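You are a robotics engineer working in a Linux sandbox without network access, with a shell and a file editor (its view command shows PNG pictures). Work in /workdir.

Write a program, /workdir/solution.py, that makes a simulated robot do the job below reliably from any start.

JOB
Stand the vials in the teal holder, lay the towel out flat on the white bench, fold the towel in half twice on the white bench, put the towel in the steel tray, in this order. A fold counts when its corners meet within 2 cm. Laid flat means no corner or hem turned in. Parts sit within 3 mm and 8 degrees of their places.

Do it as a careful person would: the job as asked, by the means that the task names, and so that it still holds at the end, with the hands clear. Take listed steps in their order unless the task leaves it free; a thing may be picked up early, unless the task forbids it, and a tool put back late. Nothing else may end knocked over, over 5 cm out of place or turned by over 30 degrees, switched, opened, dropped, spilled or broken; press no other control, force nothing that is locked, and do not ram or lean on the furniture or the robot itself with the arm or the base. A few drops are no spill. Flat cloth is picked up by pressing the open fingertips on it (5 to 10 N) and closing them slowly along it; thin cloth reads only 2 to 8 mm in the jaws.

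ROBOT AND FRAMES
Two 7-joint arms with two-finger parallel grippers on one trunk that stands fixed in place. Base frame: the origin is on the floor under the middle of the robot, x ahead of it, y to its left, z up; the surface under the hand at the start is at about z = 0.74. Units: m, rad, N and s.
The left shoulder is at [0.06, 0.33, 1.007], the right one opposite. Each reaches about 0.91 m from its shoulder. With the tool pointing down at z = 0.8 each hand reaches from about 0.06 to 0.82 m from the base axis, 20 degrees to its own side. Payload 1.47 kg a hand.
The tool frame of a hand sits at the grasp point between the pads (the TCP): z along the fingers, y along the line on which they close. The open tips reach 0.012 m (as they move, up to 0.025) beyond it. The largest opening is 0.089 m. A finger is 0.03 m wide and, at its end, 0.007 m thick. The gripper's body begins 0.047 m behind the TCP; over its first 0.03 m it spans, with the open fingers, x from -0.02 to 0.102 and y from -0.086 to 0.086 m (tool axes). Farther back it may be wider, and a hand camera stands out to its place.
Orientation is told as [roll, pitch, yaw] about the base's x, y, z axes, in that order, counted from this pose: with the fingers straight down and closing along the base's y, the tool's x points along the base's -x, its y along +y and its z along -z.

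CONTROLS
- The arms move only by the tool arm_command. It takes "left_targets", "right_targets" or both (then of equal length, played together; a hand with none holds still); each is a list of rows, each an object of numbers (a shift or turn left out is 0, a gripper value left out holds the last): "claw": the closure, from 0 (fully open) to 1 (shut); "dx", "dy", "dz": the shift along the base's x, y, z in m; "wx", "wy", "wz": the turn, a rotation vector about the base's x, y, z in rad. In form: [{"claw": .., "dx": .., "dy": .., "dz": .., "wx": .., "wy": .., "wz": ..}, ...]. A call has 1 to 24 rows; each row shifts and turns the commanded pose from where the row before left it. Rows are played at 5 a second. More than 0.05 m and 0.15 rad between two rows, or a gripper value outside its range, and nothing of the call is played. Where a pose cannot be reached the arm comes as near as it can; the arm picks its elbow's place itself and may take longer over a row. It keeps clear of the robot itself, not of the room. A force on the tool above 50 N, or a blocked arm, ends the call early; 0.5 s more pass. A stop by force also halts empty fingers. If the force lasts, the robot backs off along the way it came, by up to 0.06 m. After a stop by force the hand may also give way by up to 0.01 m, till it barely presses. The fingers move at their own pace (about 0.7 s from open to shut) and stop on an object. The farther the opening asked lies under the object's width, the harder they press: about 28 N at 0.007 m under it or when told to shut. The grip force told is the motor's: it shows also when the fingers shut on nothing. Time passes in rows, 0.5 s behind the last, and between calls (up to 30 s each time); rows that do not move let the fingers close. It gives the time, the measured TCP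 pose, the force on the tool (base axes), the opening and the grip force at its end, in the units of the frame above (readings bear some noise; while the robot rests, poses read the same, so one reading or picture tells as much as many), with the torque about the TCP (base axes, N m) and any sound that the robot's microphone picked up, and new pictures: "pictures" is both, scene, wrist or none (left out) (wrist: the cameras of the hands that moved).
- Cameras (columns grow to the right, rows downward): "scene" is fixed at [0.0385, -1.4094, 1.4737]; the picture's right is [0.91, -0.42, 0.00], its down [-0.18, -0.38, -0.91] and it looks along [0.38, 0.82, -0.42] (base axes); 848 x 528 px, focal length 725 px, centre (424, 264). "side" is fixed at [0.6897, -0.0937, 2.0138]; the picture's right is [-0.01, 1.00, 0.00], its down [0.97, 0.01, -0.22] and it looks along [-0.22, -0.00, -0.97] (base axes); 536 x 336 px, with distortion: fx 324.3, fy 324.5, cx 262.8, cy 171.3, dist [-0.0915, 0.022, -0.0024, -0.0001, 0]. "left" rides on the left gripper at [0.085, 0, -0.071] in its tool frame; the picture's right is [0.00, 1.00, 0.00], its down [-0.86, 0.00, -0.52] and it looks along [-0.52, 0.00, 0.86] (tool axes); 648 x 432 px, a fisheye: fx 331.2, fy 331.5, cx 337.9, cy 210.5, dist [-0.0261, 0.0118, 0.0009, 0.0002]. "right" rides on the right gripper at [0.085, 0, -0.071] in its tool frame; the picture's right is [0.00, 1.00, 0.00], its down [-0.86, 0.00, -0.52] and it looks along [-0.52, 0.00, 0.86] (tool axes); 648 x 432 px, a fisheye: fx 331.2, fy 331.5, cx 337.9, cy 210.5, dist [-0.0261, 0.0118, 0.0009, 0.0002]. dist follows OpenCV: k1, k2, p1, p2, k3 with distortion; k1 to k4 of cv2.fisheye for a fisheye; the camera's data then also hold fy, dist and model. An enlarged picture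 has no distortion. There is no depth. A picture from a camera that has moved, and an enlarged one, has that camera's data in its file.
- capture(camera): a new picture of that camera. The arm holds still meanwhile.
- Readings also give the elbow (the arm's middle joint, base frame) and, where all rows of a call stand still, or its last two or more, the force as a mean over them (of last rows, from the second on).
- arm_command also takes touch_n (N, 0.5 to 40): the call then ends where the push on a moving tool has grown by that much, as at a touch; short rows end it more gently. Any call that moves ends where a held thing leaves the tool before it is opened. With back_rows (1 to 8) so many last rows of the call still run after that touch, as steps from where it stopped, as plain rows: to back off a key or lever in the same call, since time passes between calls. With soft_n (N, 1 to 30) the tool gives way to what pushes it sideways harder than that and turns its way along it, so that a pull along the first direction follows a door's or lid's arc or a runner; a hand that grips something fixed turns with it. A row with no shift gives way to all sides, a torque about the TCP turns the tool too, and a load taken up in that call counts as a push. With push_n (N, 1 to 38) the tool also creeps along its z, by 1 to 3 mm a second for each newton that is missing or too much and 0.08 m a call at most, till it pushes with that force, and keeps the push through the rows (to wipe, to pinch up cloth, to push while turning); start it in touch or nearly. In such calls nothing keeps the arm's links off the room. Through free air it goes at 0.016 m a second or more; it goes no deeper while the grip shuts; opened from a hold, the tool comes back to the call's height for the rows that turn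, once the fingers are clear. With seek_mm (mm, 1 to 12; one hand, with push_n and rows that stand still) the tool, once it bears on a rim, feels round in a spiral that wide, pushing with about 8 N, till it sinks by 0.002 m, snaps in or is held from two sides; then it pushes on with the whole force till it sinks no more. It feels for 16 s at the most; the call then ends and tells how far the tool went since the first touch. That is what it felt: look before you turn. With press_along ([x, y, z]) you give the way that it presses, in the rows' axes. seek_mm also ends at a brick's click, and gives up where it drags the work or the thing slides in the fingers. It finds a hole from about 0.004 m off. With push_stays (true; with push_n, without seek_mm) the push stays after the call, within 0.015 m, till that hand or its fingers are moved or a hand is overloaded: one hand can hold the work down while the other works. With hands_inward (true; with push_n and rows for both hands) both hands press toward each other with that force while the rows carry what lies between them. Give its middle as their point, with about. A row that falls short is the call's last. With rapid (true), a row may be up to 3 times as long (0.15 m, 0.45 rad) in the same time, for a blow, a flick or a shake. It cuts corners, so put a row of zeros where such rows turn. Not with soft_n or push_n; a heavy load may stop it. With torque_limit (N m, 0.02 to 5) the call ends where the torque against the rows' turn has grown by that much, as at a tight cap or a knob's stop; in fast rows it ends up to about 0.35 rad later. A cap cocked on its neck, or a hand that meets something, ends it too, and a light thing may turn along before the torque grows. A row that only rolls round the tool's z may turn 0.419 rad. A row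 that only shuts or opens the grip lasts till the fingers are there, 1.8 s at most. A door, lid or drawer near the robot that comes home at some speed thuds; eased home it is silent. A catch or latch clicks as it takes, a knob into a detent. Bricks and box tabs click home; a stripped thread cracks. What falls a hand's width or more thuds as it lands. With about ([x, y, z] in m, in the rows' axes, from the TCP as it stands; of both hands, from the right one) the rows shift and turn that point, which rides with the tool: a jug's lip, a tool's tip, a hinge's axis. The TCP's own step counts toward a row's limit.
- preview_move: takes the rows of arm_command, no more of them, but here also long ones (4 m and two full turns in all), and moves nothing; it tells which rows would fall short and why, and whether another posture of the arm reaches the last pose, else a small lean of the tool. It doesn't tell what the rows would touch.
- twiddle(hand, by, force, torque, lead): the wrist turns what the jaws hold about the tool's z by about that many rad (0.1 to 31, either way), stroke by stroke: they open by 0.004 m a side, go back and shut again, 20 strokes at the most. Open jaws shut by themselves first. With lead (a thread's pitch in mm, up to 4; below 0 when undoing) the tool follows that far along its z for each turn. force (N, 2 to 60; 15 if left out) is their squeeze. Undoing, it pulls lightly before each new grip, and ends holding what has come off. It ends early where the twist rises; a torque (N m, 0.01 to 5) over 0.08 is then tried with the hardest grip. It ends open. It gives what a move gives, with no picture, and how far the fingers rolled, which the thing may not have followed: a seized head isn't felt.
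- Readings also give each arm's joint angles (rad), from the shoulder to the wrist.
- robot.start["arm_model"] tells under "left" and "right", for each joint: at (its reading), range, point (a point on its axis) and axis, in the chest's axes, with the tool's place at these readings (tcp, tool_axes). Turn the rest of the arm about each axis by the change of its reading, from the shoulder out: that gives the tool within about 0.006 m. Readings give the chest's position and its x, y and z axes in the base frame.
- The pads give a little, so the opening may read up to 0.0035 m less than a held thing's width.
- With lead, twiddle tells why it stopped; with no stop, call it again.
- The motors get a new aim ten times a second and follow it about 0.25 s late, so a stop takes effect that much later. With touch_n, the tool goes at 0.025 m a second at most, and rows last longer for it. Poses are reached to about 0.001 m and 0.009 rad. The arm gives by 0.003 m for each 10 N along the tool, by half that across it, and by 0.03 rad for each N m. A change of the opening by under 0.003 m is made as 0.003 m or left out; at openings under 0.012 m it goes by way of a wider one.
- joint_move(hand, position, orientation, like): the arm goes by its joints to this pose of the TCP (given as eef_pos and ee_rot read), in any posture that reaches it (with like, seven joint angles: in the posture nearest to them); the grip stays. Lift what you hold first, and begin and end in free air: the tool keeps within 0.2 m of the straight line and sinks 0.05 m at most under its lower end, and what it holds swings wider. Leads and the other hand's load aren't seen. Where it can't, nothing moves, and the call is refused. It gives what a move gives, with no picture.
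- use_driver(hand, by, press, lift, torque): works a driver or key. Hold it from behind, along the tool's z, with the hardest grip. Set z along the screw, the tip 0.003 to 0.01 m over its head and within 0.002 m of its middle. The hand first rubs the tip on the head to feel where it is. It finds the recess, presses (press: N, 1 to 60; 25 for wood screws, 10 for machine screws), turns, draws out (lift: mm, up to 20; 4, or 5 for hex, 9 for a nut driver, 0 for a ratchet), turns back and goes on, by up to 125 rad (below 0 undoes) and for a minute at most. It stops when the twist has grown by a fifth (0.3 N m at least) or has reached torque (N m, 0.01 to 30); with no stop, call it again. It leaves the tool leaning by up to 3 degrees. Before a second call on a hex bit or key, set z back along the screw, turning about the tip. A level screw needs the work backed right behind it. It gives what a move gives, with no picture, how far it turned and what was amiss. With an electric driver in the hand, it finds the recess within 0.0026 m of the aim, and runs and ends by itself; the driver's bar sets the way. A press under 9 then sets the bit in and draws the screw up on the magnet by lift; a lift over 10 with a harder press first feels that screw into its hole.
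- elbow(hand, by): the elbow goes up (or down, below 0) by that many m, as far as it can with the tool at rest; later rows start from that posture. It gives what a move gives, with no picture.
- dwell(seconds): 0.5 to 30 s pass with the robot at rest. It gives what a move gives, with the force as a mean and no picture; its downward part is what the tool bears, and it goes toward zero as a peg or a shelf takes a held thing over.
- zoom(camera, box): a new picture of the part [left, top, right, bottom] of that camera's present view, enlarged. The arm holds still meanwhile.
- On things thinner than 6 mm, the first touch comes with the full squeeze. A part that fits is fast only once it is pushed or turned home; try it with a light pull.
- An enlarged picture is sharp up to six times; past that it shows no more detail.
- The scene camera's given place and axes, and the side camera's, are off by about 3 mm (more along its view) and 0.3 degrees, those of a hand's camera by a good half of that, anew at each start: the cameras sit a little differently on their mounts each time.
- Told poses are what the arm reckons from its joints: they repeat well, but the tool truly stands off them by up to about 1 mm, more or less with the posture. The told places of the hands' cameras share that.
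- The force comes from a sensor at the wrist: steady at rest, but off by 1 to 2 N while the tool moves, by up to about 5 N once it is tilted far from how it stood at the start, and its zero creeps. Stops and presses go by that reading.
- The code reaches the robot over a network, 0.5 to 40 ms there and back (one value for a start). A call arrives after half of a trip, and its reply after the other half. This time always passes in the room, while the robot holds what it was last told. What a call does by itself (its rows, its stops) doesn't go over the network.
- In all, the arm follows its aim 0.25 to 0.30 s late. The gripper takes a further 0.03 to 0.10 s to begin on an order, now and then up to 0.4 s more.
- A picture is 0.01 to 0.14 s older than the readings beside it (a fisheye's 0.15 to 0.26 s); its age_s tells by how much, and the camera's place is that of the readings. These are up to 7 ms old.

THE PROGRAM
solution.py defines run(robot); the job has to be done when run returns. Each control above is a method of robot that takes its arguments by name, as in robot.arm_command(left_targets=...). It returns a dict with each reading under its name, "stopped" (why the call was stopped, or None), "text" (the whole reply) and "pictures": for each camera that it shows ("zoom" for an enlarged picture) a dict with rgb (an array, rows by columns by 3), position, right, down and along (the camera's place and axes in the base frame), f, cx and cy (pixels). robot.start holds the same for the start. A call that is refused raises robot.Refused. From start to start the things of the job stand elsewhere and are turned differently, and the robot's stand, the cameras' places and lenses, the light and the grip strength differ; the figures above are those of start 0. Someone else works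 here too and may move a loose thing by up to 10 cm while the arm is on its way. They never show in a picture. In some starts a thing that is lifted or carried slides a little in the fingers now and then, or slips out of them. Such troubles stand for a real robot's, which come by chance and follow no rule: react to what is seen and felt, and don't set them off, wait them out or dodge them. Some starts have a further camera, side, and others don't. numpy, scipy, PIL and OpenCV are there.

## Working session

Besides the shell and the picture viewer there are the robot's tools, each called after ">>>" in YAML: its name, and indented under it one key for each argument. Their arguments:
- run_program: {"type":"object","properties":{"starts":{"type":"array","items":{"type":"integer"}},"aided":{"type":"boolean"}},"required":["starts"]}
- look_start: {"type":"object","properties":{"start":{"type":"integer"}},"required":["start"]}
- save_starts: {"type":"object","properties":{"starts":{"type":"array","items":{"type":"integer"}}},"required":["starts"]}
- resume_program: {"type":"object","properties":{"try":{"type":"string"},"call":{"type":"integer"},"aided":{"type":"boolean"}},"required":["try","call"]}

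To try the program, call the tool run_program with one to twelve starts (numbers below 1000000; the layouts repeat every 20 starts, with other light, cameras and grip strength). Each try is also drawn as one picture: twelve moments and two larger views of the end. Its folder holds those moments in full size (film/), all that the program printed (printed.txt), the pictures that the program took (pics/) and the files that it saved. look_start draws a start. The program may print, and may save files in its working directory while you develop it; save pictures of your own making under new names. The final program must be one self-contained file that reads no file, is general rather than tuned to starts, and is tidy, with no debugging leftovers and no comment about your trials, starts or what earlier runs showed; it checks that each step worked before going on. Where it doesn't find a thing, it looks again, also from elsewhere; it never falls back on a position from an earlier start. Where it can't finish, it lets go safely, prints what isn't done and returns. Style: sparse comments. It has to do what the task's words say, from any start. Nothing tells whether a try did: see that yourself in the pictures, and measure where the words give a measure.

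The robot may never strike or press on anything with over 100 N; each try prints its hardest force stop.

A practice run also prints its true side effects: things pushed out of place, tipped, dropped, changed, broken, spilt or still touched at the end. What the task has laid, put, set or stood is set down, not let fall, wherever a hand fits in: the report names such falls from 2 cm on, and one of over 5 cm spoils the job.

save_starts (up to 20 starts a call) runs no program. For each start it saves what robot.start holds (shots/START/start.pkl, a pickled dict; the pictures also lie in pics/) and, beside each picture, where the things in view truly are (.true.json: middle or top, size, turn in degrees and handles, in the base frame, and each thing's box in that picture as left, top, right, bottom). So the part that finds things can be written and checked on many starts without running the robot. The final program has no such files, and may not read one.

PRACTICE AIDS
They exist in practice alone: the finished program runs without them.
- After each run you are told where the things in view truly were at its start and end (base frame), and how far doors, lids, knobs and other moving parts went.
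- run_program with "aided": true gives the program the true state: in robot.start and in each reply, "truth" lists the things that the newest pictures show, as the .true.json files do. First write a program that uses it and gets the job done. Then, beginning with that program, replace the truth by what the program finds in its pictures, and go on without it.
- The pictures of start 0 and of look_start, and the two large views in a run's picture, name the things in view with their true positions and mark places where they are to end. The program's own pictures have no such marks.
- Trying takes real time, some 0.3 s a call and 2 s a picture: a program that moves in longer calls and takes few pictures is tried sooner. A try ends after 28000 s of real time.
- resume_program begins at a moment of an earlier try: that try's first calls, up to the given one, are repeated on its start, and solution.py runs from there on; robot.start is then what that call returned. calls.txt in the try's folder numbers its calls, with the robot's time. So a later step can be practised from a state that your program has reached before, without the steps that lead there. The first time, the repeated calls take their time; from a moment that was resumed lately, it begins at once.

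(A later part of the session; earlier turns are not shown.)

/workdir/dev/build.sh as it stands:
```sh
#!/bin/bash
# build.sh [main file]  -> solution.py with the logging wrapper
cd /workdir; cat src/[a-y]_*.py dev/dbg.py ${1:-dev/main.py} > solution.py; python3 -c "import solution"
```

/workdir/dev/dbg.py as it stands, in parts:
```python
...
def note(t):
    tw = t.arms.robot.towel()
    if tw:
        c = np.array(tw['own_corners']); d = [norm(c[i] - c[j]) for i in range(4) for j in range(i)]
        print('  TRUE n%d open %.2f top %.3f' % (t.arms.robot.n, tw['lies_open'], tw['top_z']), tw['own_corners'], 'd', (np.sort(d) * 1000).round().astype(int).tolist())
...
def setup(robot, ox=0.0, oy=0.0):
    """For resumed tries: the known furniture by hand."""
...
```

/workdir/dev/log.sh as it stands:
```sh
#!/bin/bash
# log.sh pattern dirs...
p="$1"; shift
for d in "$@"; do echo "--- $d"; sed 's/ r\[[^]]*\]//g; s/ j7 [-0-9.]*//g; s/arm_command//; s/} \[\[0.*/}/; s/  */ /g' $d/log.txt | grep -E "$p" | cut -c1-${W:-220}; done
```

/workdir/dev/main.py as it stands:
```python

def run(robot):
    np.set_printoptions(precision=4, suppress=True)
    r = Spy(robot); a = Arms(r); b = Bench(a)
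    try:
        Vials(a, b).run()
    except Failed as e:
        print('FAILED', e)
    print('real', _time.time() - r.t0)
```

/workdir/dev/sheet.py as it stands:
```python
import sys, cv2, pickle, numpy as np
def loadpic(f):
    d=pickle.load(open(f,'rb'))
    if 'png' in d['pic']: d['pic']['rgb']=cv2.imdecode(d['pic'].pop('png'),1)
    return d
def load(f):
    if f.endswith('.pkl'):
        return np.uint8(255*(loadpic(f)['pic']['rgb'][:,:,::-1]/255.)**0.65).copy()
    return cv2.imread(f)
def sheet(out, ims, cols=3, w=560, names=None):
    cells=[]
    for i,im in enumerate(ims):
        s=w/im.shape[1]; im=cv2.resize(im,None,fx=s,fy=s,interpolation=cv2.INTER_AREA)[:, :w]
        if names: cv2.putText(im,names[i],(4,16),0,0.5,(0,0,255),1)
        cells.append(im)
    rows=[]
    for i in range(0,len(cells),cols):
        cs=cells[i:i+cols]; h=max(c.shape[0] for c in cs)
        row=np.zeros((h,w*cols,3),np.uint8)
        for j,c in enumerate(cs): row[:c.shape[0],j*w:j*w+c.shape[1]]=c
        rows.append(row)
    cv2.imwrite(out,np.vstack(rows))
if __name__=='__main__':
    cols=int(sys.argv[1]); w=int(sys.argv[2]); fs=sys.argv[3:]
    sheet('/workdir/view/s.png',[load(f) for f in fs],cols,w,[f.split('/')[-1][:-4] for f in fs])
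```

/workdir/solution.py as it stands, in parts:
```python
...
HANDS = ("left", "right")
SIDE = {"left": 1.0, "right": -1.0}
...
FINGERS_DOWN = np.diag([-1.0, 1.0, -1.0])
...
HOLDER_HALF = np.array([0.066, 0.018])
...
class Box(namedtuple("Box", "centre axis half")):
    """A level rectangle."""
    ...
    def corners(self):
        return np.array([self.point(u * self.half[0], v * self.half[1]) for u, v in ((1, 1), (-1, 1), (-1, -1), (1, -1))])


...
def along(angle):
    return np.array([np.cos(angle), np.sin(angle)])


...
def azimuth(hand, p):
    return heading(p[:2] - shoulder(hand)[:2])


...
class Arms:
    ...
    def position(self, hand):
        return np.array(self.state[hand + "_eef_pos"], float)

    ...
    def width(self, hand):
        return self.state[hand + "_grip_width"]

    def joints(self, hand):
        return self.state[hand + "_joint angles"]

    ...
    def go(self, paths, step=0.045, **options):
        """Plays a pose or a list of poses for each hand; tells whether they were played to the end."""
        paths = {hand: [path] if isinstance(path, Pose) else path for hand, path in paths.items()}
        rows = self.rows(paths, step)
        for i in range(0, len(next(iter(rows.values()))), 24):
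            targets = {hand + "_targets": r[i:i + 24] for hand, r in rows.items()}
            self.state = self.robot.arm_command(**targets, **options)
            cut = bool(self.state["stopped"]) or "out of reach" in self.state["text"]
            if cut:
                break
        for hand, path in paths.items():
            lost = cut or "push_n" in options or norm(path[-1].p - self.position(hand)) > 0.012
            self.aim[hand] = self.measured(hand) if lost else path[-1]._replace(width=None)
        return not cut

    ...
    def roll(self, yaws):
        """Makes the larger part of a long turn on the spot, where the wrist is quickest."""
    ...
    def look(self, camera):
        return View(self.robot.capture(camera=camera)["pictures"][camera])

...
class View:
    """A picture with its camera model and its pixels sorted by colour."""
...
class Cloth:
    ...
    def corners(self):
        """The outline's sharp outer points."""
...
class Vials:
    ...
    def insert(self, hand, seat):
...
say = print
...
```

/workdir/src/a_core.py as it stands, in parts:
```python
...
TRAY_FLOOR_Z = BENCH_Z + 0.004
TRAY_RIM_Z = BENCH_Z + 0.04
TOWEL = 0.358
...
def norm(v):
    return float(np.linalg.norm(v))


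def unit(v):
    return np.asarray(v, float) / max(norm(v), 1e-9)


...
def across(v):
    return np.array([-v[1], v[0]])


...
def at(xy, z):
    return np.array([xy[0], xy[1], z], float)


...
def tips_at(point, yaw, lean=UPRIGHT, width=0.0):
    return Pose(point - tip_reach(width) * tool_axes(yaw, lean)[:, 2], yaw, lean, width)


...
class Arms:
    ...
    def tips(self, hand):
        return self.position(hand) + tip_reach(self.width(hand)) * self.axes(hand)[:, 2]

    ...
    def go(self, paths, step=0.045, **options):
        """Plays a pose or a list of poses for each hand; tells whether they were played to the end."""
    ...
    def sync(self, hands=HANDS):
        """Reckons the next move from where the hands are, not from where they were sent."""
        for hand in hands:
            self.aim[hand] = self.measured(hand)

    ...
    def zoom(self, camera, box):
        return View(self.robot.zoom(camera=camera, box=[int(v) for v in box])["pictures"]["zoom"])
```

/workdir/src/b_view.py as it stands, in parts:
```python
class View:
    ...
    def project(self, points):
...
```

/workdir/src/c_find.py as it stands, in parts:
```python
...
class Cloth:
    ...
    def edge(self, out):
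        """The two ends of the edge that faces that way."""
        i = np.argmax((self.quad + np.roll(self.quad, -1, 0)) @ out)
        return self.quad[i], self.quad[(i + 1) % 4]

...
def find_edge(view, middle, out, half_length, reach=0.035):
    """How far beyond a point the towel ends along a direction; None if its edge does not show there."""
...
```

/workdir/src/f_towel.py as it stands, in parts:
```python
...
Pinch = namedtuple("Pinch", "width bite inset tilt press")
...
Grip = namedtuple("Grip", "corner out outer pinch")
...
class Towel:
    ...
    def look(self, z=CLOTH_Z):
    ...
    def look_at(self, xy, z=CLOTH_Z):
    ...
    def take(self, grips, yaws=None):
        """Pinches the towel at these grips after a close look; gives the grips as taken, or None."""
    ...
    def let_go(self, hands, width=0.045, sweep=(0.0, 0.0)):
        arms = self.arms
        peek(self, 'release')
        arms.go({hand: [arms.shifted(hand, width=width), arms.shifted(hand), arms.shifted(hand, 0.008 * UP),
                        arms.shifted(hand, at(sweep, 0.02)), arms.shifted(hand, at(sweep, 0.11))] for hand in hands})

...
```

>>> run_program:
  starts: [100,101,102,103,104,105,106,107,108,109,111,119]
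  aided: true

```text
start 100: the program ran to its end; ended at 73 s after 41 calls; force stops 0; side effects: none; picture: runs/023_start100/film.png
truly, at the start (base frame, m): spore vial middle [0.261, 0.24, 0.774], turned -90.0 degrees; spore vial middle [0.261, 0.195, 0.774], turned -90.0 degrees; spore vial middle [0.261, 0.15, 0.774], turned -90.0 degrees; towel middle [0.473, 0.19, 0.761], its own corners [[0.473, 0.168, 0.741], [0.423, 0.067, 0.75], [0.546, 0.221, 0.741], [0.496, 0.336, 0.741]], 24% lying open; white bench top [0.543, -0.105, 0.74], turned -90.0 degrees; tray top [0.427, -0.415, 0.744], turned -90.0 degrees; measuring flask middle [0.809, 0.295, 0.845], turned -80.0 degrees; measuring cylinder middle [0.809, 0.515, 0.865], turned -100.0 degrees; steel tray middle [0.409, -0.415, 0.76], turned -90.0 degrees
truly, at the end (base frame, m): spore vial middle [0.284, -0.369, 0.774], turned -89.0 degrees; spore vial middle [0.283, -0.415, 0.774], turned -90.0 degrees; spore vial middle [0.283, -0.459, 0.774], turned -89.0 degrees; towel middle [0.473, 0.19, 0.761], its own corners [[0.473, 0.168, 0.741], [0.423, 0.067, 0.75], [0.546, 0.221, 0.741], [0.496, 0.336, 0.741]], 24% lying open; white bench top [0.543, -0.105, 0.74], turned -90.0 degrees; tray top [0.427, -0.415, 0.744], turned -90.0 degrees; steel tray middle [0.409, -0.415, 0.76], turned -90.0 degrees

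start 101: the program ran to its end; ended at 65 s after 38 calls; force stops 0; side effects: none; picture: runs/023_start101/film.png
truly, at the start (base frame, m): spore vial middle [0.261, 0.34, 0.774], turned -90.0 degrees; spore vial middle [0.261, 0.295, 0.774], turned -90.0 degrees; spore vial middle [0.261, 0.25, 0.774], turned -90.0 degrees; towel middle [0.473, 0.29, 0.761], its own corners [[0.473, 0.268, 0.741], [0.423, 0.167, 0.75], [0.546, 0.321, 0.741], [0.496, 0.436, 0.741]], 24% lying open; white bench top [0.543, -0.005, 0.74], turned -90.0 degrees; tray top [0.427, -0.315, 0.744], turned -90.0 degrees; steel tray middle [0.409, -0.315, 0.76], turned -90.0 degrees
truly, at the end (base frame, m): spore vial middle [0.283, -0.269, 0.774], turned -89.0 degrees; spore vial middle [0.283, -0.314, 0.774], turned -90.0 degrees; spore vial middle [0.283, -0.359, 0.774], turned -90.0 degrees; towel middle [0.473, 0.29, 0.761], its own corners [[0.473, 0.268, 0.741], [0.423, 0.167, 0.75], [0.546, 0.321, 0.741], [0.496, 0.436, 0.741]], 24% lying open; white bench top [0.543, -0.005, 0.74], turned -90.0 degrees; tray top [0.427, -0.315, 0.744], turned -90.0 degrees; steel tray middle [0.409, -0.315, 0.76], turned -90.0 degrees

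start 102: the program ran to its end; ended at 70 s after 41 calls; force stops 0; side effects: none; picture: runs/023_start102/film.png
truly, at the start (base frame, m): spore vial middle [0.261, 0.34, 0.774], turned -90.0 degrees; spore vial middle [0.261, 0.295, 0.774], turned -90.0 degrees; spore vial middle [0.261, 0.25, 0.774], turned -90.0 degrees; towel middle [0.473, 0.29, 0.761], its own corners [[0.473, 0.268, 0.741], [0.423, 0.167, 0.75], [0.546, 0.321, 0.741], [0.496, 0.436, 0.741]], 24% lying open; white bench top [0.543, -0.005, 0.74], turned -90.0 degrees; tray top [0.427, -0.315, 0.744], turned -90.0 degrees; steel tray middle [0.409, -0.315, 0.76], turned -90.0 degrees; measuring flask middle [0.809, 0.395, 0.845], turned -80.0 degrees; measuring cylinder middle [0.809, 0.615, 0.865], turned -100.0 degrees
truly, at the end (base frame, m): spore vial middle [0.284, -0.271, 0.774], turned -91.0 degrees; spore vial middle [0.285, -0.315, 0.774], turned -91.0 degrees; spore vial middle [0.284, -0.361, 0.774], turned -146.0 degrees; towel middle [0.473, 0.29, 0.761], its own corners [[0.473, 0.268, 0.741], [0.423, 0.167, 0.75], [0.546, 0.321, 0.741], [0.496, 0.436, 0.741]], 24% lying open; white bench top [0.543, -0.005, 0.74], turned -90.0 degrees; tray top [0.428, -0.315, 0.744], turned -90.0 degrees; steel tray middle [0.41, -0.315, 0.76], turned -90.0 degrees

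start 103: the program ran to its end; ended at 67 s after 38 calls; force stops 0; side effects: none; picture: runs/023_start103/film.png
truly, at the start (base frame, m): spore vial middle [0.261, 0.34, 0.774], turned -90.0 degrees; spore vial middle [0.261, 0.295, 0.774], turned -90.0 degrees; spore vial middle [0.261, 0.25, 0.774], turned -90.0 degrees; towel middle [0.473, 0.29, 0.761], its own corners [[0.473, 0.268, 0.741], [0.423, 0.167, 0.75], [0.546, 0.321, 0.741], [0.496, 0.436, 0.741]], 24% lying open; white bench top [0.543, -0.005, 0.74], turned -90.0 degrees; tray top [0.427, -0.315, 0.744], turned -90.0 degrees; steel tray middle [0.409, -0.315, 0.76], turned -90.0 degrees
truly, at the end (base frame, m): spore vial middle [0.281, -0.271, 0.774], turned -90.0 degrees; spore vial middle [0.281, -0.316, 0.774], turned -68.0 degrees; spore vial middle [0.281, -0.361, 0.774], turned -90.0 degrees; towel middle [0.473, 0.29, 0.761], its own corners [[0.473, 0.268, 0.741], [0.423, 0.167, 0.75], [0.546, 0.321, 0.741], [0.496, 0.436, 0.741]], 24% lying open; white bench top [0.543, -0.005, 0.74], turned -90.0 degrees; tray top [0.424, -0.315, 0.744], turned -90.0 degrees; steel tray middle [0.406, -0.316, 0.76], turned -90.0 degrees

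start 104: the program ran to its end; ended at 64 s after 38 calls; force stops 0; side effects: none; picture: runs/023_start104/film.png
truly, at the start (base frame, m): spore vial middle [0.361, 0.24, 0.774], turned -90.0 degrees; spore vial middle [0.361, 0.195, 0.774], turned -90.0 degrees; spore vial middle [0.361, 0.15, 0.774], turned -90.0 degrees; towel middle [0.573, 0.19, 0.761], its own corners [[0.573, 0.168, 0.741], [0.523, 0.067, 0.75], [0.646, 0.221, 0.741], [0.596, 0.336, 0.741]], 24% lying open; white bench top [0.643, -0.105, 0.74], turned -90.0 degrees; tray top [0.527, -0.415, 0.744], turned -90.0 degrees; steel tray middle [0.509, -0.415, 0.76], turned -90.0 degrees
truly, at the end (base frame, m): spore vial middle [0.384, -0.371, 0.774], turned -112.0 degrees; spore vial middle [0.384, -0.416, 0.774], turned -90.0 degrees; spore vial middle [0.384, -0.46, 0.774], turned -117.0 degrees; towel middle [0.573, 0.19, 0.761], its own corners [[0.573, 0.168, 0.741], [0.523, 0.067, 0.75], [0.646, 0.221, 0.741], [0.596, 0.336, 0.741]], 24% lying open; white bench top [0.643, -0.105, 0.74], turned -90.0 degrees; tray top [0.527, -0.415, 0.744], turned -90.0 degrees

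start 105: the program ran to its end; ended at 65 s after 38 calls; force stops 0; side effects: none; picture: runs/023_start105/film.png
truly, at the start (base frame, m): spore vial middle [0.261, 0.24, 0.774], turned -90.0 degrees; spore vial middle [0.261, 0.195, 0.774], turned -90.0 degrees; spore vial middle [0.261, 0.15, 0.774], turned -90.0 degrees; towel middle [0.473, 0.19, 0.761], its own corners [[0.473, 0.168, 0.741], [0.423, 0.067, 0.75], [0.546, 0.221, 0.741], [0.496, 0.336, 0.741]], 24% lying open; white bench top [0.543, -0.105, 0.74], turned -90.0 degrees; tray top [0.427, -0.415, 0.744], turned -90.0 degrees
truly, at the end (base frame, m): spore vial middle [0.283, -0.371, 0.774], turned -87.0 degrees; spore vial middle [0.283, -0.417, 0.774], turned -90.0 degrees; spore vial middle [0.283, -0.461, 0.774], turned -101.0 degrees; towel middle [0.473, 0.19, 0.761], its own corners [[0.473, 0.168, 0.741], [0.423, 0.067, 0.75], [0.546, 0.221, 0.741], [0.496, 0.336, 0.741]], 24% lying open; white bench top [0.543, -0.105, 0.74], turned -90.0 degrees; tray top [0.426, -0.416, 0.744], turned -90.0 degrees; steel tray middle [0.408, -0.416, 0.76], turned -90.0 degrees

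start 106: the program ran to its end; ended at 67 s after 40 calls; force stops 0; side effects: none; picture: runs/023_start106/film.png
truly, at the start (base frame, m): spore vial middle [0.311, 0.24, 0.774], turned -90.0 degrees; spore vial middle [0.311, 0.195, 0.774], turned -90.0 degrees; spore vial middle [0.311, 0.15, 0.774], turned -90.0 degrees; towel middle [0.523, 0.19, 0.761], its own corners [[0.523, 0.168, 0.741], [0.473, 0.067, 0.75], [0.596, 0.221, 0.741], [0.546, 0.336, 0.741]], 24% lying open; white bench top [0.593, -0.105, 0.74], turned -90.0 degrees; tray top [0.477, -0.415, 0.744], turned -90.0 degrees; steel tray middle [0.459, -0.415, 0.76], turned -90.0 degrees
truly, at the end (base frame, m): spore vial middle [0.332, -0.373, 0.774], turned -89.0 degrees; spore vial middle [0.332, -0.417, 0.774], turned -88.0 degrees; spore vial middle [0.333, -0.462, 0.774], turned -88.0 degrees; towel middle [0.523, 0.19, 0.761], its own corners [[0.523, 0.168, 0.741], [0.473, 0.067, 0.75], [0.596, 0.221, 0.741], [0.546, 0.336, 0.741]], 24% lying open; white bench top [0.593, -0.105, 0.74], turned -90.0 degrees; tray top [0.476, -0.416, 0.744], turned -90.0 degrees

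start 107: the program ran to its end; ended at 65 s after 38 calls; force stops 0; side effects: none; picture: runs/023_start107/film.png
truly, at the start (base frame, m): spore vial middle [0.261, 0.34, 0.774], turned -90.0 degrees; spore vial middle [0.261, 0.295, 0.774], turned -90.0 degrees; spore vial middle [0.261, 0.25, 0.774], turned -90.0 degrees; towel middle [0.473, 0.29, 0.761], its own corners [[0.473, 0.268, 0.741], [0.423, 0.167, 0.75], [0.546, 0.321, 0.741], [0.496, 0.436, 0.741]], 24% lying open; white bench top [0.543, -0.005, 0.74], turned -90.0 degrees; tray top [0.427, -0.315, 0.744], turned -90.0 degrees
truly, at the end (base frame, m): spore vial middle [0.282, -0.271, 0.774], turned -90.0 degrees; spore vial middle [0.283, -0.315, 0.774], turned -90.0 degrees; spore vial middle [0.282, -0.361, 0.774], turned -90.0 degrees; towel middle [0.473, 0.29, 0.761], its own corners [[0.473, 0.268, 0.741], [0.423, 0.167, 0.75], [0.546, 0.321, 0.741], [0.496, 0.436, 0.741]], 24% lying open; white bench top [0.543, -0.005, 0.74], turned -90.0 degrees; tray top [0.425, -0.315, 0.744], turned -90.0 degrees; steel tray middle [0.407, -0.315, 0.76], turned -90.0 degrees

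start 108: the program ran to its end; ended at 65 s after 38 calls; force stops 0; side effects: none; picture: runs/023_start108/film.png
truly, at the start (base frame, m): spore vial middle [0.261, 0.24, 0.774], turned -90.0 degrees; spore vial middle [0.261, 0.195, 0.774], turned -90.0 degrees; spore vial middle [0.261, 0.15, 0.774], turned -90.0 degrees; towel middle [0.473, 0.19, 0.761], its own corners [[0.473, 0.168, 0.741], [0.423, 0.067, 0.75], [0.546, 0.221, 0.741], [0.496, 0.336, 0.741]], 24% lying open; white bench top [0.543, -0.105, 0.74], turned -90.0 degrees; tray top [0.427, -0.415, 0.744], turned -90.0 degrees; steel tray middle [0.409, -0.415, 0.76], turned -90.0 degrees
truly, at the end (base frame, m): spore vial middle [0.283, -0.37, 0.774], turned -89.0 degrees; spore vial middle [0.284, -0.415, 0.774], turned -91.0 degrees; spore vial middle [0.285, -0.46, 0.774], turned -91.0 degrees; towel middle [0.473, 0.19, 0.761], its own corners [[0.473, 0.168, 0.741], [0.423, 0.067, 0.75], [0.546, 0.221, 0.741], [0.496, 0.336, 0.741]], 24% lying open; white bench top [0.543, -0.105, 0.74], turned -90.0 degrees; tray top [0.427, -0.415, 0.744], turned -90.0 degrees; steel tray middle [0.409, -0.415, 0.76], turned -90.0 degrees

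start 109: the program ran to its end; ended at 66 s after 38 calls; force stops 0; side effects: none; picture: runs/023_start109/film.png
truly, at the start (base frame, m): spore vial middle [0.261, 0.24, 0.774], turned -90.0 degrees; spore vial middle [0.261, 0.195, 0.774], turned -90.0 degrees; spore vial middle [0.261, 0.15, 0.774], turned -90.0 degrees; towel middle [0.473, 0.19, 0.761], its own corners [[0.473, 0.168, 0.741], [0.423, 0.067, 0.75], [0.546, 0.221, 0.741], [0.496, 0.336, 0.741]], 24% lying open; white bench top [0.543, -0.105, 0.74], turned -90.0 degrees; tray top [0.427, -0.415, 0.744], turned -90.0 degrees; steel tray middle [0.409, -0.415, 0.76], turned -90.0 degrees; measuring flask middle [0.809, 0.295, 0.845], turned -80.0 degrees
truly, at the end (base frame, m): spore vial middle [0.284, -0.371, 0.774], turned -90.0 degrees; spore vial middle [0.284, -0.416, 0.774], turned -90.0 degrees; spore vial middle [0.284, -0.461, 0.774], turned -90.0 degrees; towel middle [0.473, 0.19, 0.761], its own corners [[0.473, 0.168, 0.741], [0.423, 0.067, 0.75], [0.546, 0.221, 0.741], [0.496, 0.336, 0.741]], 24% lying open; white bench top [0.543, -0.105, 0.74], turned -90.0 degrees; tray top [0.427, -0.415, 0.744], turned -90.0 degrees; steel tray middle [0.409, -0.415, 0.76], turned -90.0 degrees

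start 111: the program ran to its end; ended at 66 s after 38 calls; force stops 0; side effects: none; picture: runs/023_start111/film.png
truly, at the start (base frame, m): spore vial middle [0.411, 0.29, 0.774], turned -90.0 degrees; spore vial middle [0.411, 0.245, 0.774], turned -90.0 degrees; spore vial middle [0.411, 0.2, 0.774], turned -90.0 degrees; towel middle [0.623, 0.24, 0.761], its own corners [[0.623, 0.218, 0.741], [0.573, 0.117, 0.75], [0.696, 0.271, 0.741], [0.646, 0.386, 0.741]], 24% lying open; white bench top [0.693, -0.055, 0.74], turned -90.0 degrees; tray top [0.577, -0.365, 0.744], turned -90.0 degrees; steel tray middle [0.559, -0.365, 0.76], turned -90.0 degrees
truly, at the end (base frame, m): spore vial middle [0.432, -0.32, 0.774], turned -89.0 degrees; spore vial middle [0.432, -0.365, 0.774], turned -89.0 degrees; spore vial middle [0.432, -0.41, 0.774], turned -89.0 degrees; towel middle [0.623, 0.24, 0.761], its own corners [[0.623, 0.218, 0.741], [0.573, 0.117, 0.75], [0.696, 0.271, 0.741], [0.646, 0.386, 0.741]], 24% lying open; white bench top [0.693, -0.055, 0.74], turned -90.0 degrees; tray top [0.575, -0.365, 0.744], turned -90.0 degrees

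start 119: the program ran to its end; ended at 77 s after 42 calls; force stops 0; side effects: none; picture: runs/023_start119/film.png
truly, at the start (base frame, m): spore vial middle [0.311, 0.39, 0.774], turned -90.0 degrees; spore vial middle [0.311, 0.345, 0.774], turned -90.0 degrees; spore vial middle [0.311, 0.3, 0.774], turned -90.0 degrees; towel middle [0.523, 0.34, 0.761], its own corners [[0.523, 0.318, 0.741], [0.473, 0.217, 0.75], [0.596, 0.371, 0.741], [0.546, 0.486, 0.741]], 24% lying open; white bench top [0.593, 0.045, 0.74], turned -90.0 degrees; tray top [0.477, -0.265, 0.744], turned -90.0 degrees; funnel lid middle [0.324, 0.775, 0.752], turned -90.0 degrees; steel tray middle [0.459, -0.265, 0.76], turned -90.0 degrees; guard filter middle [0.449, 0.845, 0.765], turned -90.0 degrees
truly, at the end (base frame, m): spore vial middle [0.334, -0.22, 0.774], turned -90.0 degrees; spore vial middle [0.333, -0.265, 0.774], turned -90.0 degrees; spore vial middle [0.333, -0.31, 0.774], turned -103.0 degrees; towel middle [0.523, 0.34, 0.761], its own corners [[0.523, 0.318, 0.741], [0.473, 0.217, 0.75], [0.596, 0.371, 0.741], [0.546, 0.486, 0.741]], 24% lying open; white bench top [0.593, 0.045, 0.74], turned -90.0 degrees; tray top [0.476, -0.265, 0.744], turned -90.0 degrees; steel tray middle [0.458, -0.265, 0.76], turned -90.0 degrees
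```

```bash
cd /workdir; for d in runs/023_*; do echo -n "${d##*start}: "; grep short $d/log.txt | sed 's/.*short//' | tr -d '\n' | sed 's/  */ /g; s/0\.0/./g'; echo; done; W=250 dev/log.sh . runs/023_start119 | sed -n 8,40p
```

```text
100:  [-.001 -.002 .006] [ .004 -.002 .163] [ .004 -.001 .006] [-.006 -.003 .008]
101:  [ .007 -.007 .017] [ .009 -.002 .01 ] [-.002 -.007 .006]
102:  [ .008 -.001 .157] [.001 0. .013] [ .004 -.001 .013] [-0. .002 .013]
103:  [ .008 -.002 .014] [.003 .006 .013] [.006 .001 .02 ]
104:  [.006 .002 .009] [.006 .003 .013] [ .008 -0. .011]
105:  [.006 .004 .008] [.004 0. .014] [.003 .002 .011]
106:  [ 0. -.004 .002] [.01 0. .174] [-.003 0. .174] [ .001 -.004 .011] [ .001 -.007 .005]
107:  [.007 0. .005] [.002 .001 .009] [.002 .005 .015]
108:  [.004 .003 .008] [ 0. -.002 .012] [-.005 .002 .011]
109:  [ .002 -.001 .012] [.005 0. .005] [.006 .006 .011]
111:  [.002 0. .013] [-.001 .005 .012] [.004 .002 .003]
119:  [.002 .002 .011] [-.002 -.005 .012] [ .003 -.001 .015]
6 3s t=10.2 R n11 [0.3792,-0.62,1.1407] F[0.2,-0.3,-0.4] w0.0140 
7 4s t=13.7 L n15 [0.3122,0.2998,0.8785] F[-0.3,0.3,-0.2] w0.0353 
8 capture 3s {'camera': 'left'}
 # cap [0.3095 0.2996] [ 0. -0.]
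9 2s t=15.1 L n4 [0.3095,0.3,0.8108] F[-0.2,0.4,-0.2] w0.0356 
10 1s t=16.3 L n1 [0.3097,0.3,0.8116] F[-0.1,0.0,-0.4] w0.0144 
11 2s t=17.6 L n4 [0.3092,0.3,0.8586] F[-0.1,0.0,-0.5] w0.0144 
12 6s t=21.8 L n18 [0.3335,-0.2897,0.8586] F[0.0,0.2,-0.3] w0.0140 
13 capture 3s {'camera': 'left'}
 # hole [ 0.3318 -0.3095]
14 2s t=23.2 L n3 [0.332,-0.3095,0.8416] F[-0.1,-0.2,0.0] w0.0140 
15 5s t=25.9 L n11 [0.3319,-0.3089,0.8127] F[0.9,0.3,-0.1] w0.0140 {'touch_n': 5.0}
 # short [0.0002 0.0002 0.0011]
16 2s t=27.5 L n4 [0.3314,-0.3082,0.8718] F[0.1,0.4,-0.7] w0.0360 
17 7s t=32.9 L n24 [0.3107,0.3443,0.8776] F[-0.1,-0.3,0.1] w0.0360 
18 2s t=33.6 L n1 [0.3108,0.344,0.8777] F[-0.1,0.0,0.3] w0.0360 
19 capture 4s {'camera': 'left'}
 # cap [0.312 0.345] [-0. 0.]
20 2s t=35.0 L n4 [0.3121,0.3461,0.8113] F[0.1,0.1,-0.2] w0.0360 
21 2s t=36.2 L n1 [0.3129,0.3461,0.8112] F[-0.1,0.1,-0.2] w0.0144 
22 2s t=37.6 L n4 [0.3123,0.3454,0.8594] F[0.1,0.2,-0.6] w0.0144 
23 7s t=42.1 L n20 [0.3354,-0.285,0.8591] F[0.0,0.6,-0.3] w0.0144 
24 capture 3s {'camera': 'left'}
 # hole [ 0.3338 -0.265 ]
25 3s t=43.9 L n4 [0.3342,-0.2636,0.8412] F[0.0,0.3,-0.4] w0.0144 
26 5s t=46.6 L n11 [0.3335,-0.2647,0.8124] F[0.1,0.2,-0.2] w0.0144 {'touch_n': 5.0}
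 # short [-0.0002 -0.0005 0.0012]
27 2s t=48.2 L n4 [0.3335,-0.2645,0.8721] F[-0.1,0.4,-0.7] w0.0360 
28 5s t=52.2 L n17 [0.3122,0.3879,0.8783] F[-0.1,0.0,-0.2] w0.0360 
29 capture 2s {'camera': 'left'}
 # cap [0.3125 0.3896] [-0. 0.]
30 2s t=53.6 L n4 [0.3133,0.3905,0.811] F[0.2,0.1,-0.5] w0.0360 
31 2s t=54.8 L n1 [0.3131,0.3906,0.8113] F[0.1,0.4,-0.5] w0.0144 
```

```bash
cd /workdir && cat > dev/x2.py <<'E'

def run(robot):
    global PEEK, find_corner
    PEEK = ('release', 'end', 'closed')
    r, a, b, t = setup(robot)
    t.look()
    out = -t.AHEAD
    def find_corner(view, corner, out, outer):
        d = find_edge(view, corner, out, 0.03)
        return corner + d * out
    e = t.cloth.edge(out); ax = unit(e[0] - e[1]); ax *= -np.sign(ax[1]); out = across(ax) * np.sign(across(ax) @ out)
    g = t.take({'right': Grip(np.mean(e, 0), out, ax, Pinch(0.034, 0.021, 0.0, 0.14, 7.0))})
    h = 'right'; a.sync([h]); p = a.tips(h)[:2]; yaw = a.aim[h].yaw
    P = lambda xy, z, y=None: tips_at(at(xy, z), yaw if y is None else y)
    length = TOWEL / 2 - 0.015; top = TRAY_RIM_Z + length + 0.035
    sc = a.look('scene')
    def shot():
        q = a.tips(h); q[2] = (q[2] + .74) / 2; u = sc.project(q); k = 0.17 * sc.focal[0] / norm(q - sc.origin)
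        a.zoom('scene', [u[0] - 1.2 * k, u[1] - k, u[0] + 1.2 * k, u[1] + k]); note(t)
    a.go({h: [P(p, .765), P(p + [.02, 0], .83)]}, step=0.015); shot()
    a.go({h: [P(p + [.08, 0], top)]}, step=0.02); shot()
    y2 = -1.5 * np.pi
    a.go({h: P(b.tray.centre, top, y2)}, step=0.025); shot()
    tail = b.tray.centre + [TOWEL / 4, 0]
    knots = ((-0.01, length + 0.012), (0.015, length - 0.012), (0.055, length - 0.04), (length - 0.022, 0.035), (length, 0.01))
    path = [P(tail - [s, 0], TRAY_FLOOR_Z + z, y2) for s, z in knots]
    a.go({h: path[:3]}, step=0.015); shot()
    a.go({h: path[3:]}, step=0.015); shot()
    t.let_go([h], 0.02)
    t.look_at(b.tray.centre, TRAY_FLOOR_Z + 0.004)
E
dev/build.sh dev/x2.py
```

```text
(no output)
```

>>> resume_program:
  try: "022_start0"
  call: 104
  aided: true

```text
start 0: the program ran to its end; ended at 199 s after 30 calls; force stops 0; side effects: none; picture: runs/024_start0/film.png
truly, at the start (base frame, m): spore vial middle [0.261, 0.24, 0.774], turned -90.0 degrees; spore vial middle [0.261, 0.195, 0.774], turned -90.0 degrees; spore vial middle [0.261, 0.15, 0.774], turned -90.0 degrees; towel middle [0.473, 0.19, 0.761], its own corners [[0.473, 0.168, 0.741], [0.423, 0.067, 0.75], [0.546, 0.221, 0.741], [0.496, 0.336, 0.741]], 24% lying open; white bench top [0.543, -0.105, 0.74], turned -90.0 degrees; tray top [0.427, -0.415, 0.744], turned -90.0 degrees; steel tray middle [0.409, -0.415, 0.76], turned -90.0 degrees
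truly, at the end (base frame, m): spore vial middle [0.261, 0.24, 0.774], turned -90.0 degrees; spore vial middle [0.261, 0.195, 0.774], turned -90.0 degrees; spore vial middle [0.261, 0.15, 0.774], turned -90.0 degrees; towel middle [0.426, -0.418, 0.748], its own corners [[0.519, -0.499, 0.747], [0.5, -0.506, 0.746], [0.516, -0.498, 0.745], [0.521, -0.49, 0.745]], 26% lying open; white bench top [0.543, -0.105, 0.74], turned -90.0 degrees; tray top [0.427, -0.415, 0.744], turned -90.0 degrees; steel tray middle [0.409, -0.415, 0.76], turned -90.0 degrees
```

```bash
cd /workdir; dev/log.sh 'TRUE|peek|FAIL|cloth' runs/024_start0; python3 dev/sheet.py 5 384 runs/024_start0/p*zoom.pkl $(ls runs/024_start0/p*right.pkl | tail -1)
```

```text
--- runs/024_start0
 # cloth share 0.255 whole 1 ragged 0.002 sides [0.185 0.18 0.181 0.179] missing [0.008 0.006 0.003 0.002] quad [[0.592, 0.099], [0.407, 0.096], [0.415, -0.084], [0.596, -0.08]]
 # TRUE n3 open 0.26 top 0.757 [[0.594, -0.081, 0.747], [0.58, -0.08, 0.741], [0.592, -0.074, 0.741], [0.596, -0.077, 0.742]] d [5, 7, 9, 13, 15, 16]
 # peek closed 13 [0.0144, 0.0048]
 # TRUE n13 open 0.26 top 0.762 [[0.586, -0.079, 0.746], [0.573, -0.079, 0.741], [0.585, -0.073, 0.741], [0.588, -0.076, 0.742]] d [4, 5, 8, 13, 14, 15]
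 # TRUE n16 open 0.19 top 0.844 [[0.558, -0.083, 0.746], [0.545, -0.082, 0.741], [0.558, -0.076, 0.741], [0.561, -0.079, 0.742]] d [4, 6, 9, 14, 14, 16]
 # TRUE n18 open 0.06 top 0.993 [[0.515, -0.064, 0.81], [0.477, -0.069, 0.812], [0.493, -0.061, 0.806], [0.506, -0.063, 0.808]] d [9, 13, 19, 23, 30, 38]
 # TRUE n20 open 0.07 top 0.993 [[0.44, -0.485, 0.81], [0.403, -0.491, 0.813], [0.42, -0.487, 0.807], [0.432, -0.483, 0.808]] d [8, 13, 18, 20, 30, 38]
 # TRUE n22 open 0.13 top 0.882 [[0.538, -0.502, 0.745], [0.499, -0.493, 0.746], [0.517, -0.496, 0.746], [0.531, -0.492, 0.745]] d [12, 15, 18, 22, 32, 40]
 # TRUE n24 open 0.25 top 0.770 [[0.519, -0.499, 0.747], [0.5, -0.506, 0.746], [0.516, -0.498, 0.745], [0.521, -0.49, 0.745]] d [4, 9, 9, 18, 20, 26]
 # peek release 26 [0.0144, 0.0048]
 # TRUE n26 open 0.25 top 0.770 [[0.519, -0.499, 0.747], [0.5, -0.506, 0.746], [0.516, -0.498, 0.745], [0.521, -0.49, 0.745]] d [4, 9, 9, 18, 20, 26]
 # cloth share 0.253 whole 1 ragged 0.002 sides [0.18 0.179 0.181 0.179] missing [0.002 0.001 0.003 0.006] quad [[0.514, -0.325], [0.334, -0.327], [0.338, -0.506], [0.519, -0.504]]
 # TRUE n30 open 0.26 top 0.763 [[0.519, -0.499, 0.747], [0.5, -0.506, 0.746], [0.516, -0.498, 0.745], [0.521, -0.49, 0.745]] d [4, 9, 9, 18, 20, 26]
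```

View /workdir/view/s.png

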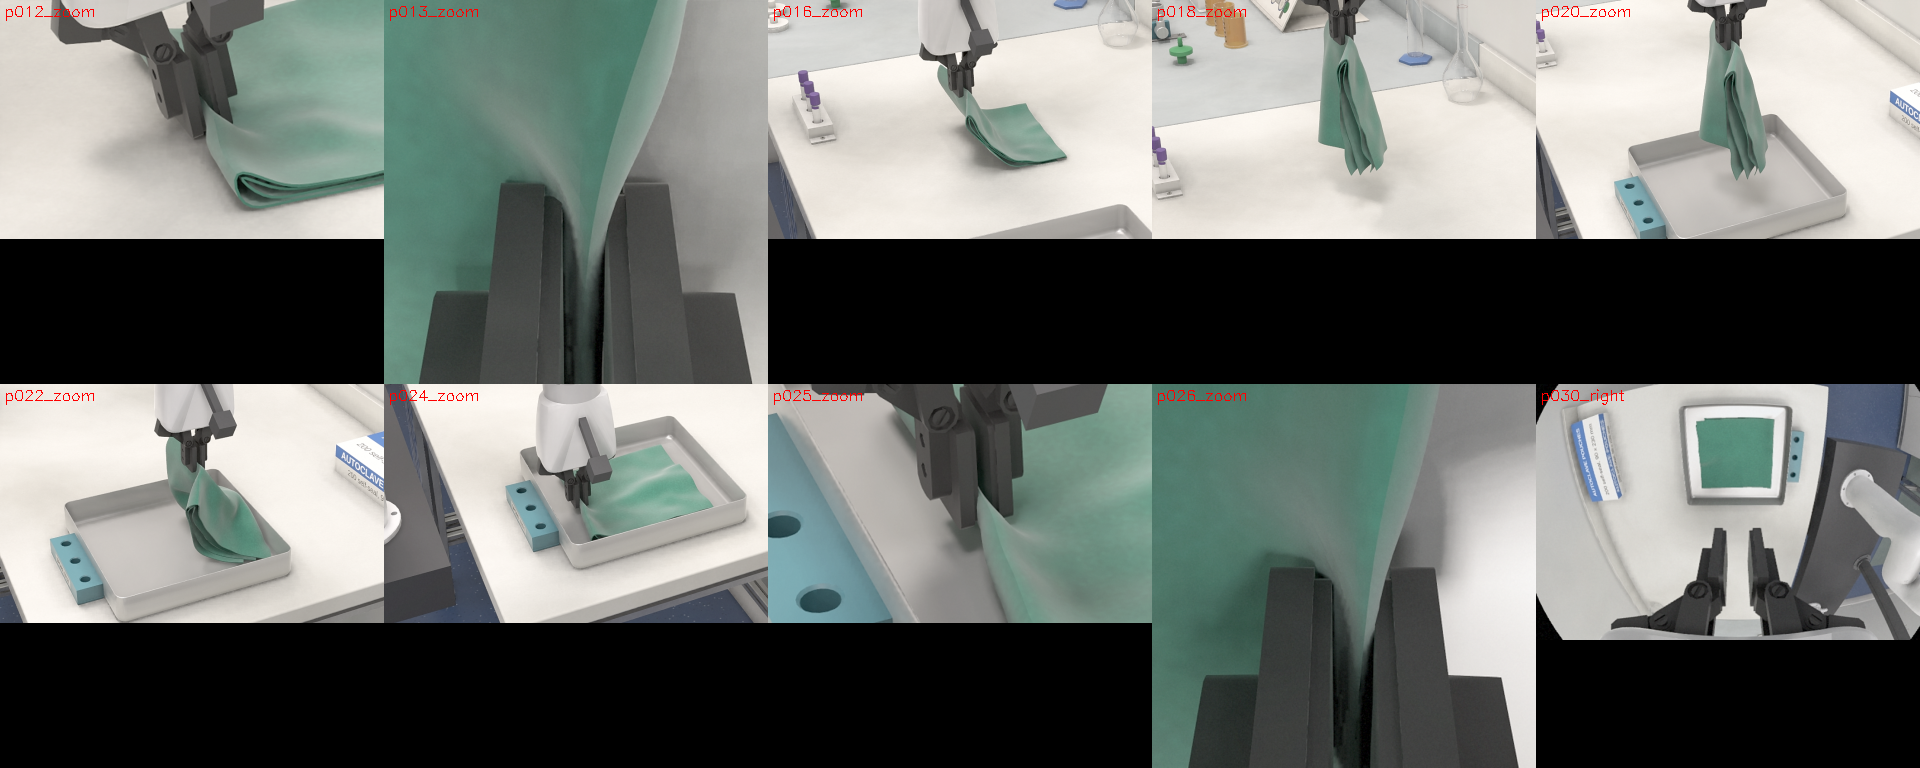

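```bash
cd /workdir && cat > dev/mock.py <<'E'
# kinematic mock with a painted towel, for catching crashes
import sys, pickle, os; sys.path.insert(0, '/workdir'); os.chdir('/tmp')
from solution import *
import solution as S
class Mock:
    class Refused(Exception): pass
    def __init__(s, n, drop=None):
        s.start = pickle.load(open('/workdir/shots/%d/start.pkl' % n, 'rb')); s.s = {k: v for k, v in s.start.items() if k not in ('pictures', 'truth')}
        s.o = np.array({0: (0, 0), 1: (0, .1), 4: (.1, 0), 11: (.15, .05), 19: (.05, .15)}[n]); s.n = 0; s.drop = drop
        s.shape = np.array([[.423, .067], [.6, .195], [.496, .336], [.42, .19]]) + s.o; s.stage = 0; s.high = False; s.maxlean = 0
    def reply(s): return dict(s.s, stopped=None, text='', pictures={})
    def dwell(s, **k): return s.reply()
    def joint_move(s, hand, position, orientation, like):
        s.s[hand + '_eef_pos'] = position; s.s[hand + '_ee_rot'] = orientation; s.s[hand + '_joint angles'] = list(like); return s.reply()
    def arm_command(s, **k):
        s.n += 1
        for h in HANDS:
            rows = k.get(h + '_targets', []); assert len(rows) <= 24
            for r in rows:
                d = np.array([r['dx'], r['dy'], r['dz']]); w = np.array([r['wx'], r['wy'], r['wz']])
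                assert norm(d) <= .05 and (norm(w) <= .15 or norm(d) < 1e-9), (d, w)
                p0 = np.array(s.s[h + '_eef_pos']); p = p0 + d; s.s[h + '_eef_pos'] = p.tolist()
                s.s[h + '_ee_rot'] = (Rotation.from_rotvec(w) * Rotation.from_euler('xyz', s.s[h + '_ee_rot'])).as_euler('xyz').tolist()
                j = list(s.s[h + '_joint angles']); j[6] += SIDE[h] * (w[2] - azimuth(h, p) + azimuth(h, p0)); s.s[h + '_joint angles'] = j
                if 'claw' in r:
                    was = s.s[h + '_grip_width']; s.s[h + '_grip_width'] = max(0.004, (1 - r['claw']) * .089)
                    if was < .005 and r['claw'] < 1 and s.high and p[2] < .8: s.next(); s.high = False
                if s.s[h + '_grip_width'] == .004 and p[2] > .85: s.high = True
                s.s[h + '_force'] = [0, 0, 8.0 * (p[2] < .769)]
        if s.drop and s.n >= s.drop and s.high: s.s['left_grip_width'] = 0.0; s.drop = None; s.stage = -1
        return s.reply()
    def next(s):
        s.stage += 1; c = np.array([max(.5, .4 + s.o[0]), s.o[1] - .08]); R = lambda c, a, b: Box(c, along(0.02), np.array([a, b])).corners()
        s.shape = [c + np.array([[-.15, -.15], [.04, -.04], [.15, .15], [-.04, .04]]), c + np.array([[.13, -.24], [.13, .24], [-.14, 0]]), R(c, .179, .179), R(c, .179, .09), R(c, .09, .09), R(s.o + [.427, -.415], .09, .09)][min(s.stage, 5)]
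    def capture(s, camera):
        p = dict(s.start['pictures'][camera])
        if camera in HANDS:
            R = Rotation.from_euler('xyz', s.s[camera + '_ee_rot']).as_matrix() @ FINGERS_DOWN
            p.update(position=s.s[camera + '_eef_pos'] + R @ [.085, 0, -.071], right=R @ [0, 1, 0], down=R @ unit([-.86, 0, -.52]), along=R @ unit([-.52, 0, .86]))
            v = View(p); im = np.full((432, 648, 3), 200, np.uint8)
            for poly, z, col in ((s.shape, .742, (50, 125, 100)), (Box(s.o + [.284, -.415], along(np.pi / 2), HOLDER_HALF).corners(), .763, (70, 150, 165)), (Box(s.o + [.284, -.415], along(np.pi / 2), HOLDER_HALF).corners(), .745, (70, 150, 165))):
                q = np.concatenate([np.linspace(a, b, 30) for a, b in zip(poly, np.roll(poly, -1, 0))])
                cv2.fillPoly(im, [np.int32(np.clip(v.project(np.c_[q, np.full(len(q), z)]), -2000, 2000) * 16)], col, shift=4)
            p['rgb'] = im
        return dict(pictures={camera: p})
    def zoom(s, **k): return dict(pictures={'zoom': s.start['pictures']['scene']})
def towel(n, drop=None, variant=1):
    m = Mock(n, drop); S.VARIANT = variant; S.ONCE = False
    r, a, b, t = setup(m, *m.o); t.cloth = None
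    try: t.run(); say(n, drop, 'done', m.n)
    except Failed as e: say(n, drop, 'failed', e)
if __name__ == '__main__':
    for n, d, v in ((0, None, 0), (11, None, 1), (4, None, 2), (19, 10, 1), (1, 60, 1)): towel(n, d, v)
E
time python3 dev/mock.py; grep -E '#' /tmp/log.txt | sed -n 1,40p | cut -c1-170
```

```text
0 None done 73
11 None done 74
4 None done 74
19 10 done 99
1 60 done 153
  # cloth share 0.197 whole 1 ragged 0.002 sides [0.123 0.146 0.168 0.181] missing [0.004 0.011 0.001 0.003] quad [[0.496, 0.341], [0.43, 0.237], [0.466, 0.096], [0.602, 
  # == spread
  # corners [([0.426, 0.067], 1.11), ([0.494, 0.337], 1.24), ([0.599, 0.191], 1.67), ([0.419, 0.192], 2.58)]
  # pair [array([0.4937, 0.3366]), array([0.426 , 0.0668])] False
  # spot [0.502 0.   ]
  # take left [0.4937 0.3366] [0.4945 0.3357] 4.88 [0. 0.]
  # take right [0.426  0.0668] [0.4255 0.0659] -5.0 [0. 0.]
  # widths [0.004, 0.004]
  # apart 0.42799999999997007 [1. 0.] [0. 0. 0.] [0. 0. 0.] 0.004 0.004
  # cloth share 0.519 whole 1 ragged 0.033 sides [0.161 0.256 0.351 0.256] missing [0.086 0.015 0.    0.005] quad [[0.394, 0.068], [0.393, -0.093], [0.631, -0.188], [0.63
  # corners [([0.63, -0.319], 0.99), ([0.63, 0.159], 0.99), ([0.361, -0.08], 1.57)]
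  # pair [array([ 0.3608, -0.08  ]), array([ 0.6303, -0.3186])] True
  # spot [0.502 0.   ]
  # take left [ 0.3608 -0.08  ] [ 0.3619 -0.081 ] 3.2 [0. 0.]
  # take right [ 0.6303 -0.3186] [ 0.6296 -0.32  ] -4.32 [ 0. -0.]
  # widths [0.004, 0.004]
  # apart 0.42799999999857596 [1. 0.] [0. 0. 0.] [0. 0. 0.] 0.004 0.004
  # cloth share 1.014 whole 1 ragged 0.002 sides [0.36  0.36  0.361 0.36 ] missing [0.003 0.002 0.002 0.002] quad [[0.676, 0.104], [0.316, 0.097], [0.324, -0.264], [0.684
  # == fold_once
  # middle [0.0014999999999999944, 0.0010000000000000009] -0.0005000000000000004
  # take left [ 0.3197 -0.0835] [ 0.3202 -0.0836] 3.16 [0. 0.]
  # middle [0.0010000000000000009, 0.0014999999999999944] -0.0010000000000000009
  # take right [ 0.6803 -0.0762] [ 0.6793 -0.0764] -3.12 [0. 0.]
  # widths [0.004, 0.004]
  # cloth share 0.513 whole 1 ragged 0.002 sides [0.361 0.182 0.361 0.182] missing [0.002 0.002 0.002 0.002] quad [[0.679, 0.014], [0.318, 0.008], [0.321, -0.175], [0.682
  # == fold_again
  # middle [0.0014999999999999944, 0.0010000000000000009] -0.0005000000000000004
  # take left [0.4983 0.0111] [0.4982 0.0106] 4.73 [0. 0.]
  # middle [0.0010000000000000009, 0.0010000000000000009] -0.0005000000000000004
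  # take right [ 0.5018 -0.171 ] [ 0.5018 -0.1705] -4.69 [0. 0.]
  # widths [0.004, 0.004]
  # cloth share 0.258 whole 1 ragged 0.002 sides [0.183 0.181 0.182 0.182] missing [0.002 0.003 0.001 0.002] quad [[0.589, 0.012], [0.407, 0.009], [0.411, -0.172], [0.593
  # == stow
  # take left [0.4066 0.0092] [0.4076 0.0087] 4.74 [0.14   0.0036]
  # take right [ 0.4112 -0.1719] [ 0.4112 -0.1724] -4.69 [0.14   0.0036]
  # widths [0.004, 0.004]
  # tray seen True [ 0.4272 -0.4157] [ 0.428  -0.4154]
  # cloth share 0.253 whole 1 ragged 0.001 sides [0.181 0.18  0.18  0.179] missing [0.002 0.003 0.002 0.002] quad [[0.335, -0.328], [0.339, -0.508], [0.519, -0.505], [0.5
  # cloth share 0.197 whole 1 ragged 0.041 sides [0.124 0.143 0.17  0.183] missing [0.004 0.011 0.002 0.005] quad [[0.646, 0.391], [0.579, 0.286], [0.614, 0.147], [0.754,
  # == spread
real	0m14.978s
user	0m14.511s
sys	0m0.839s
```

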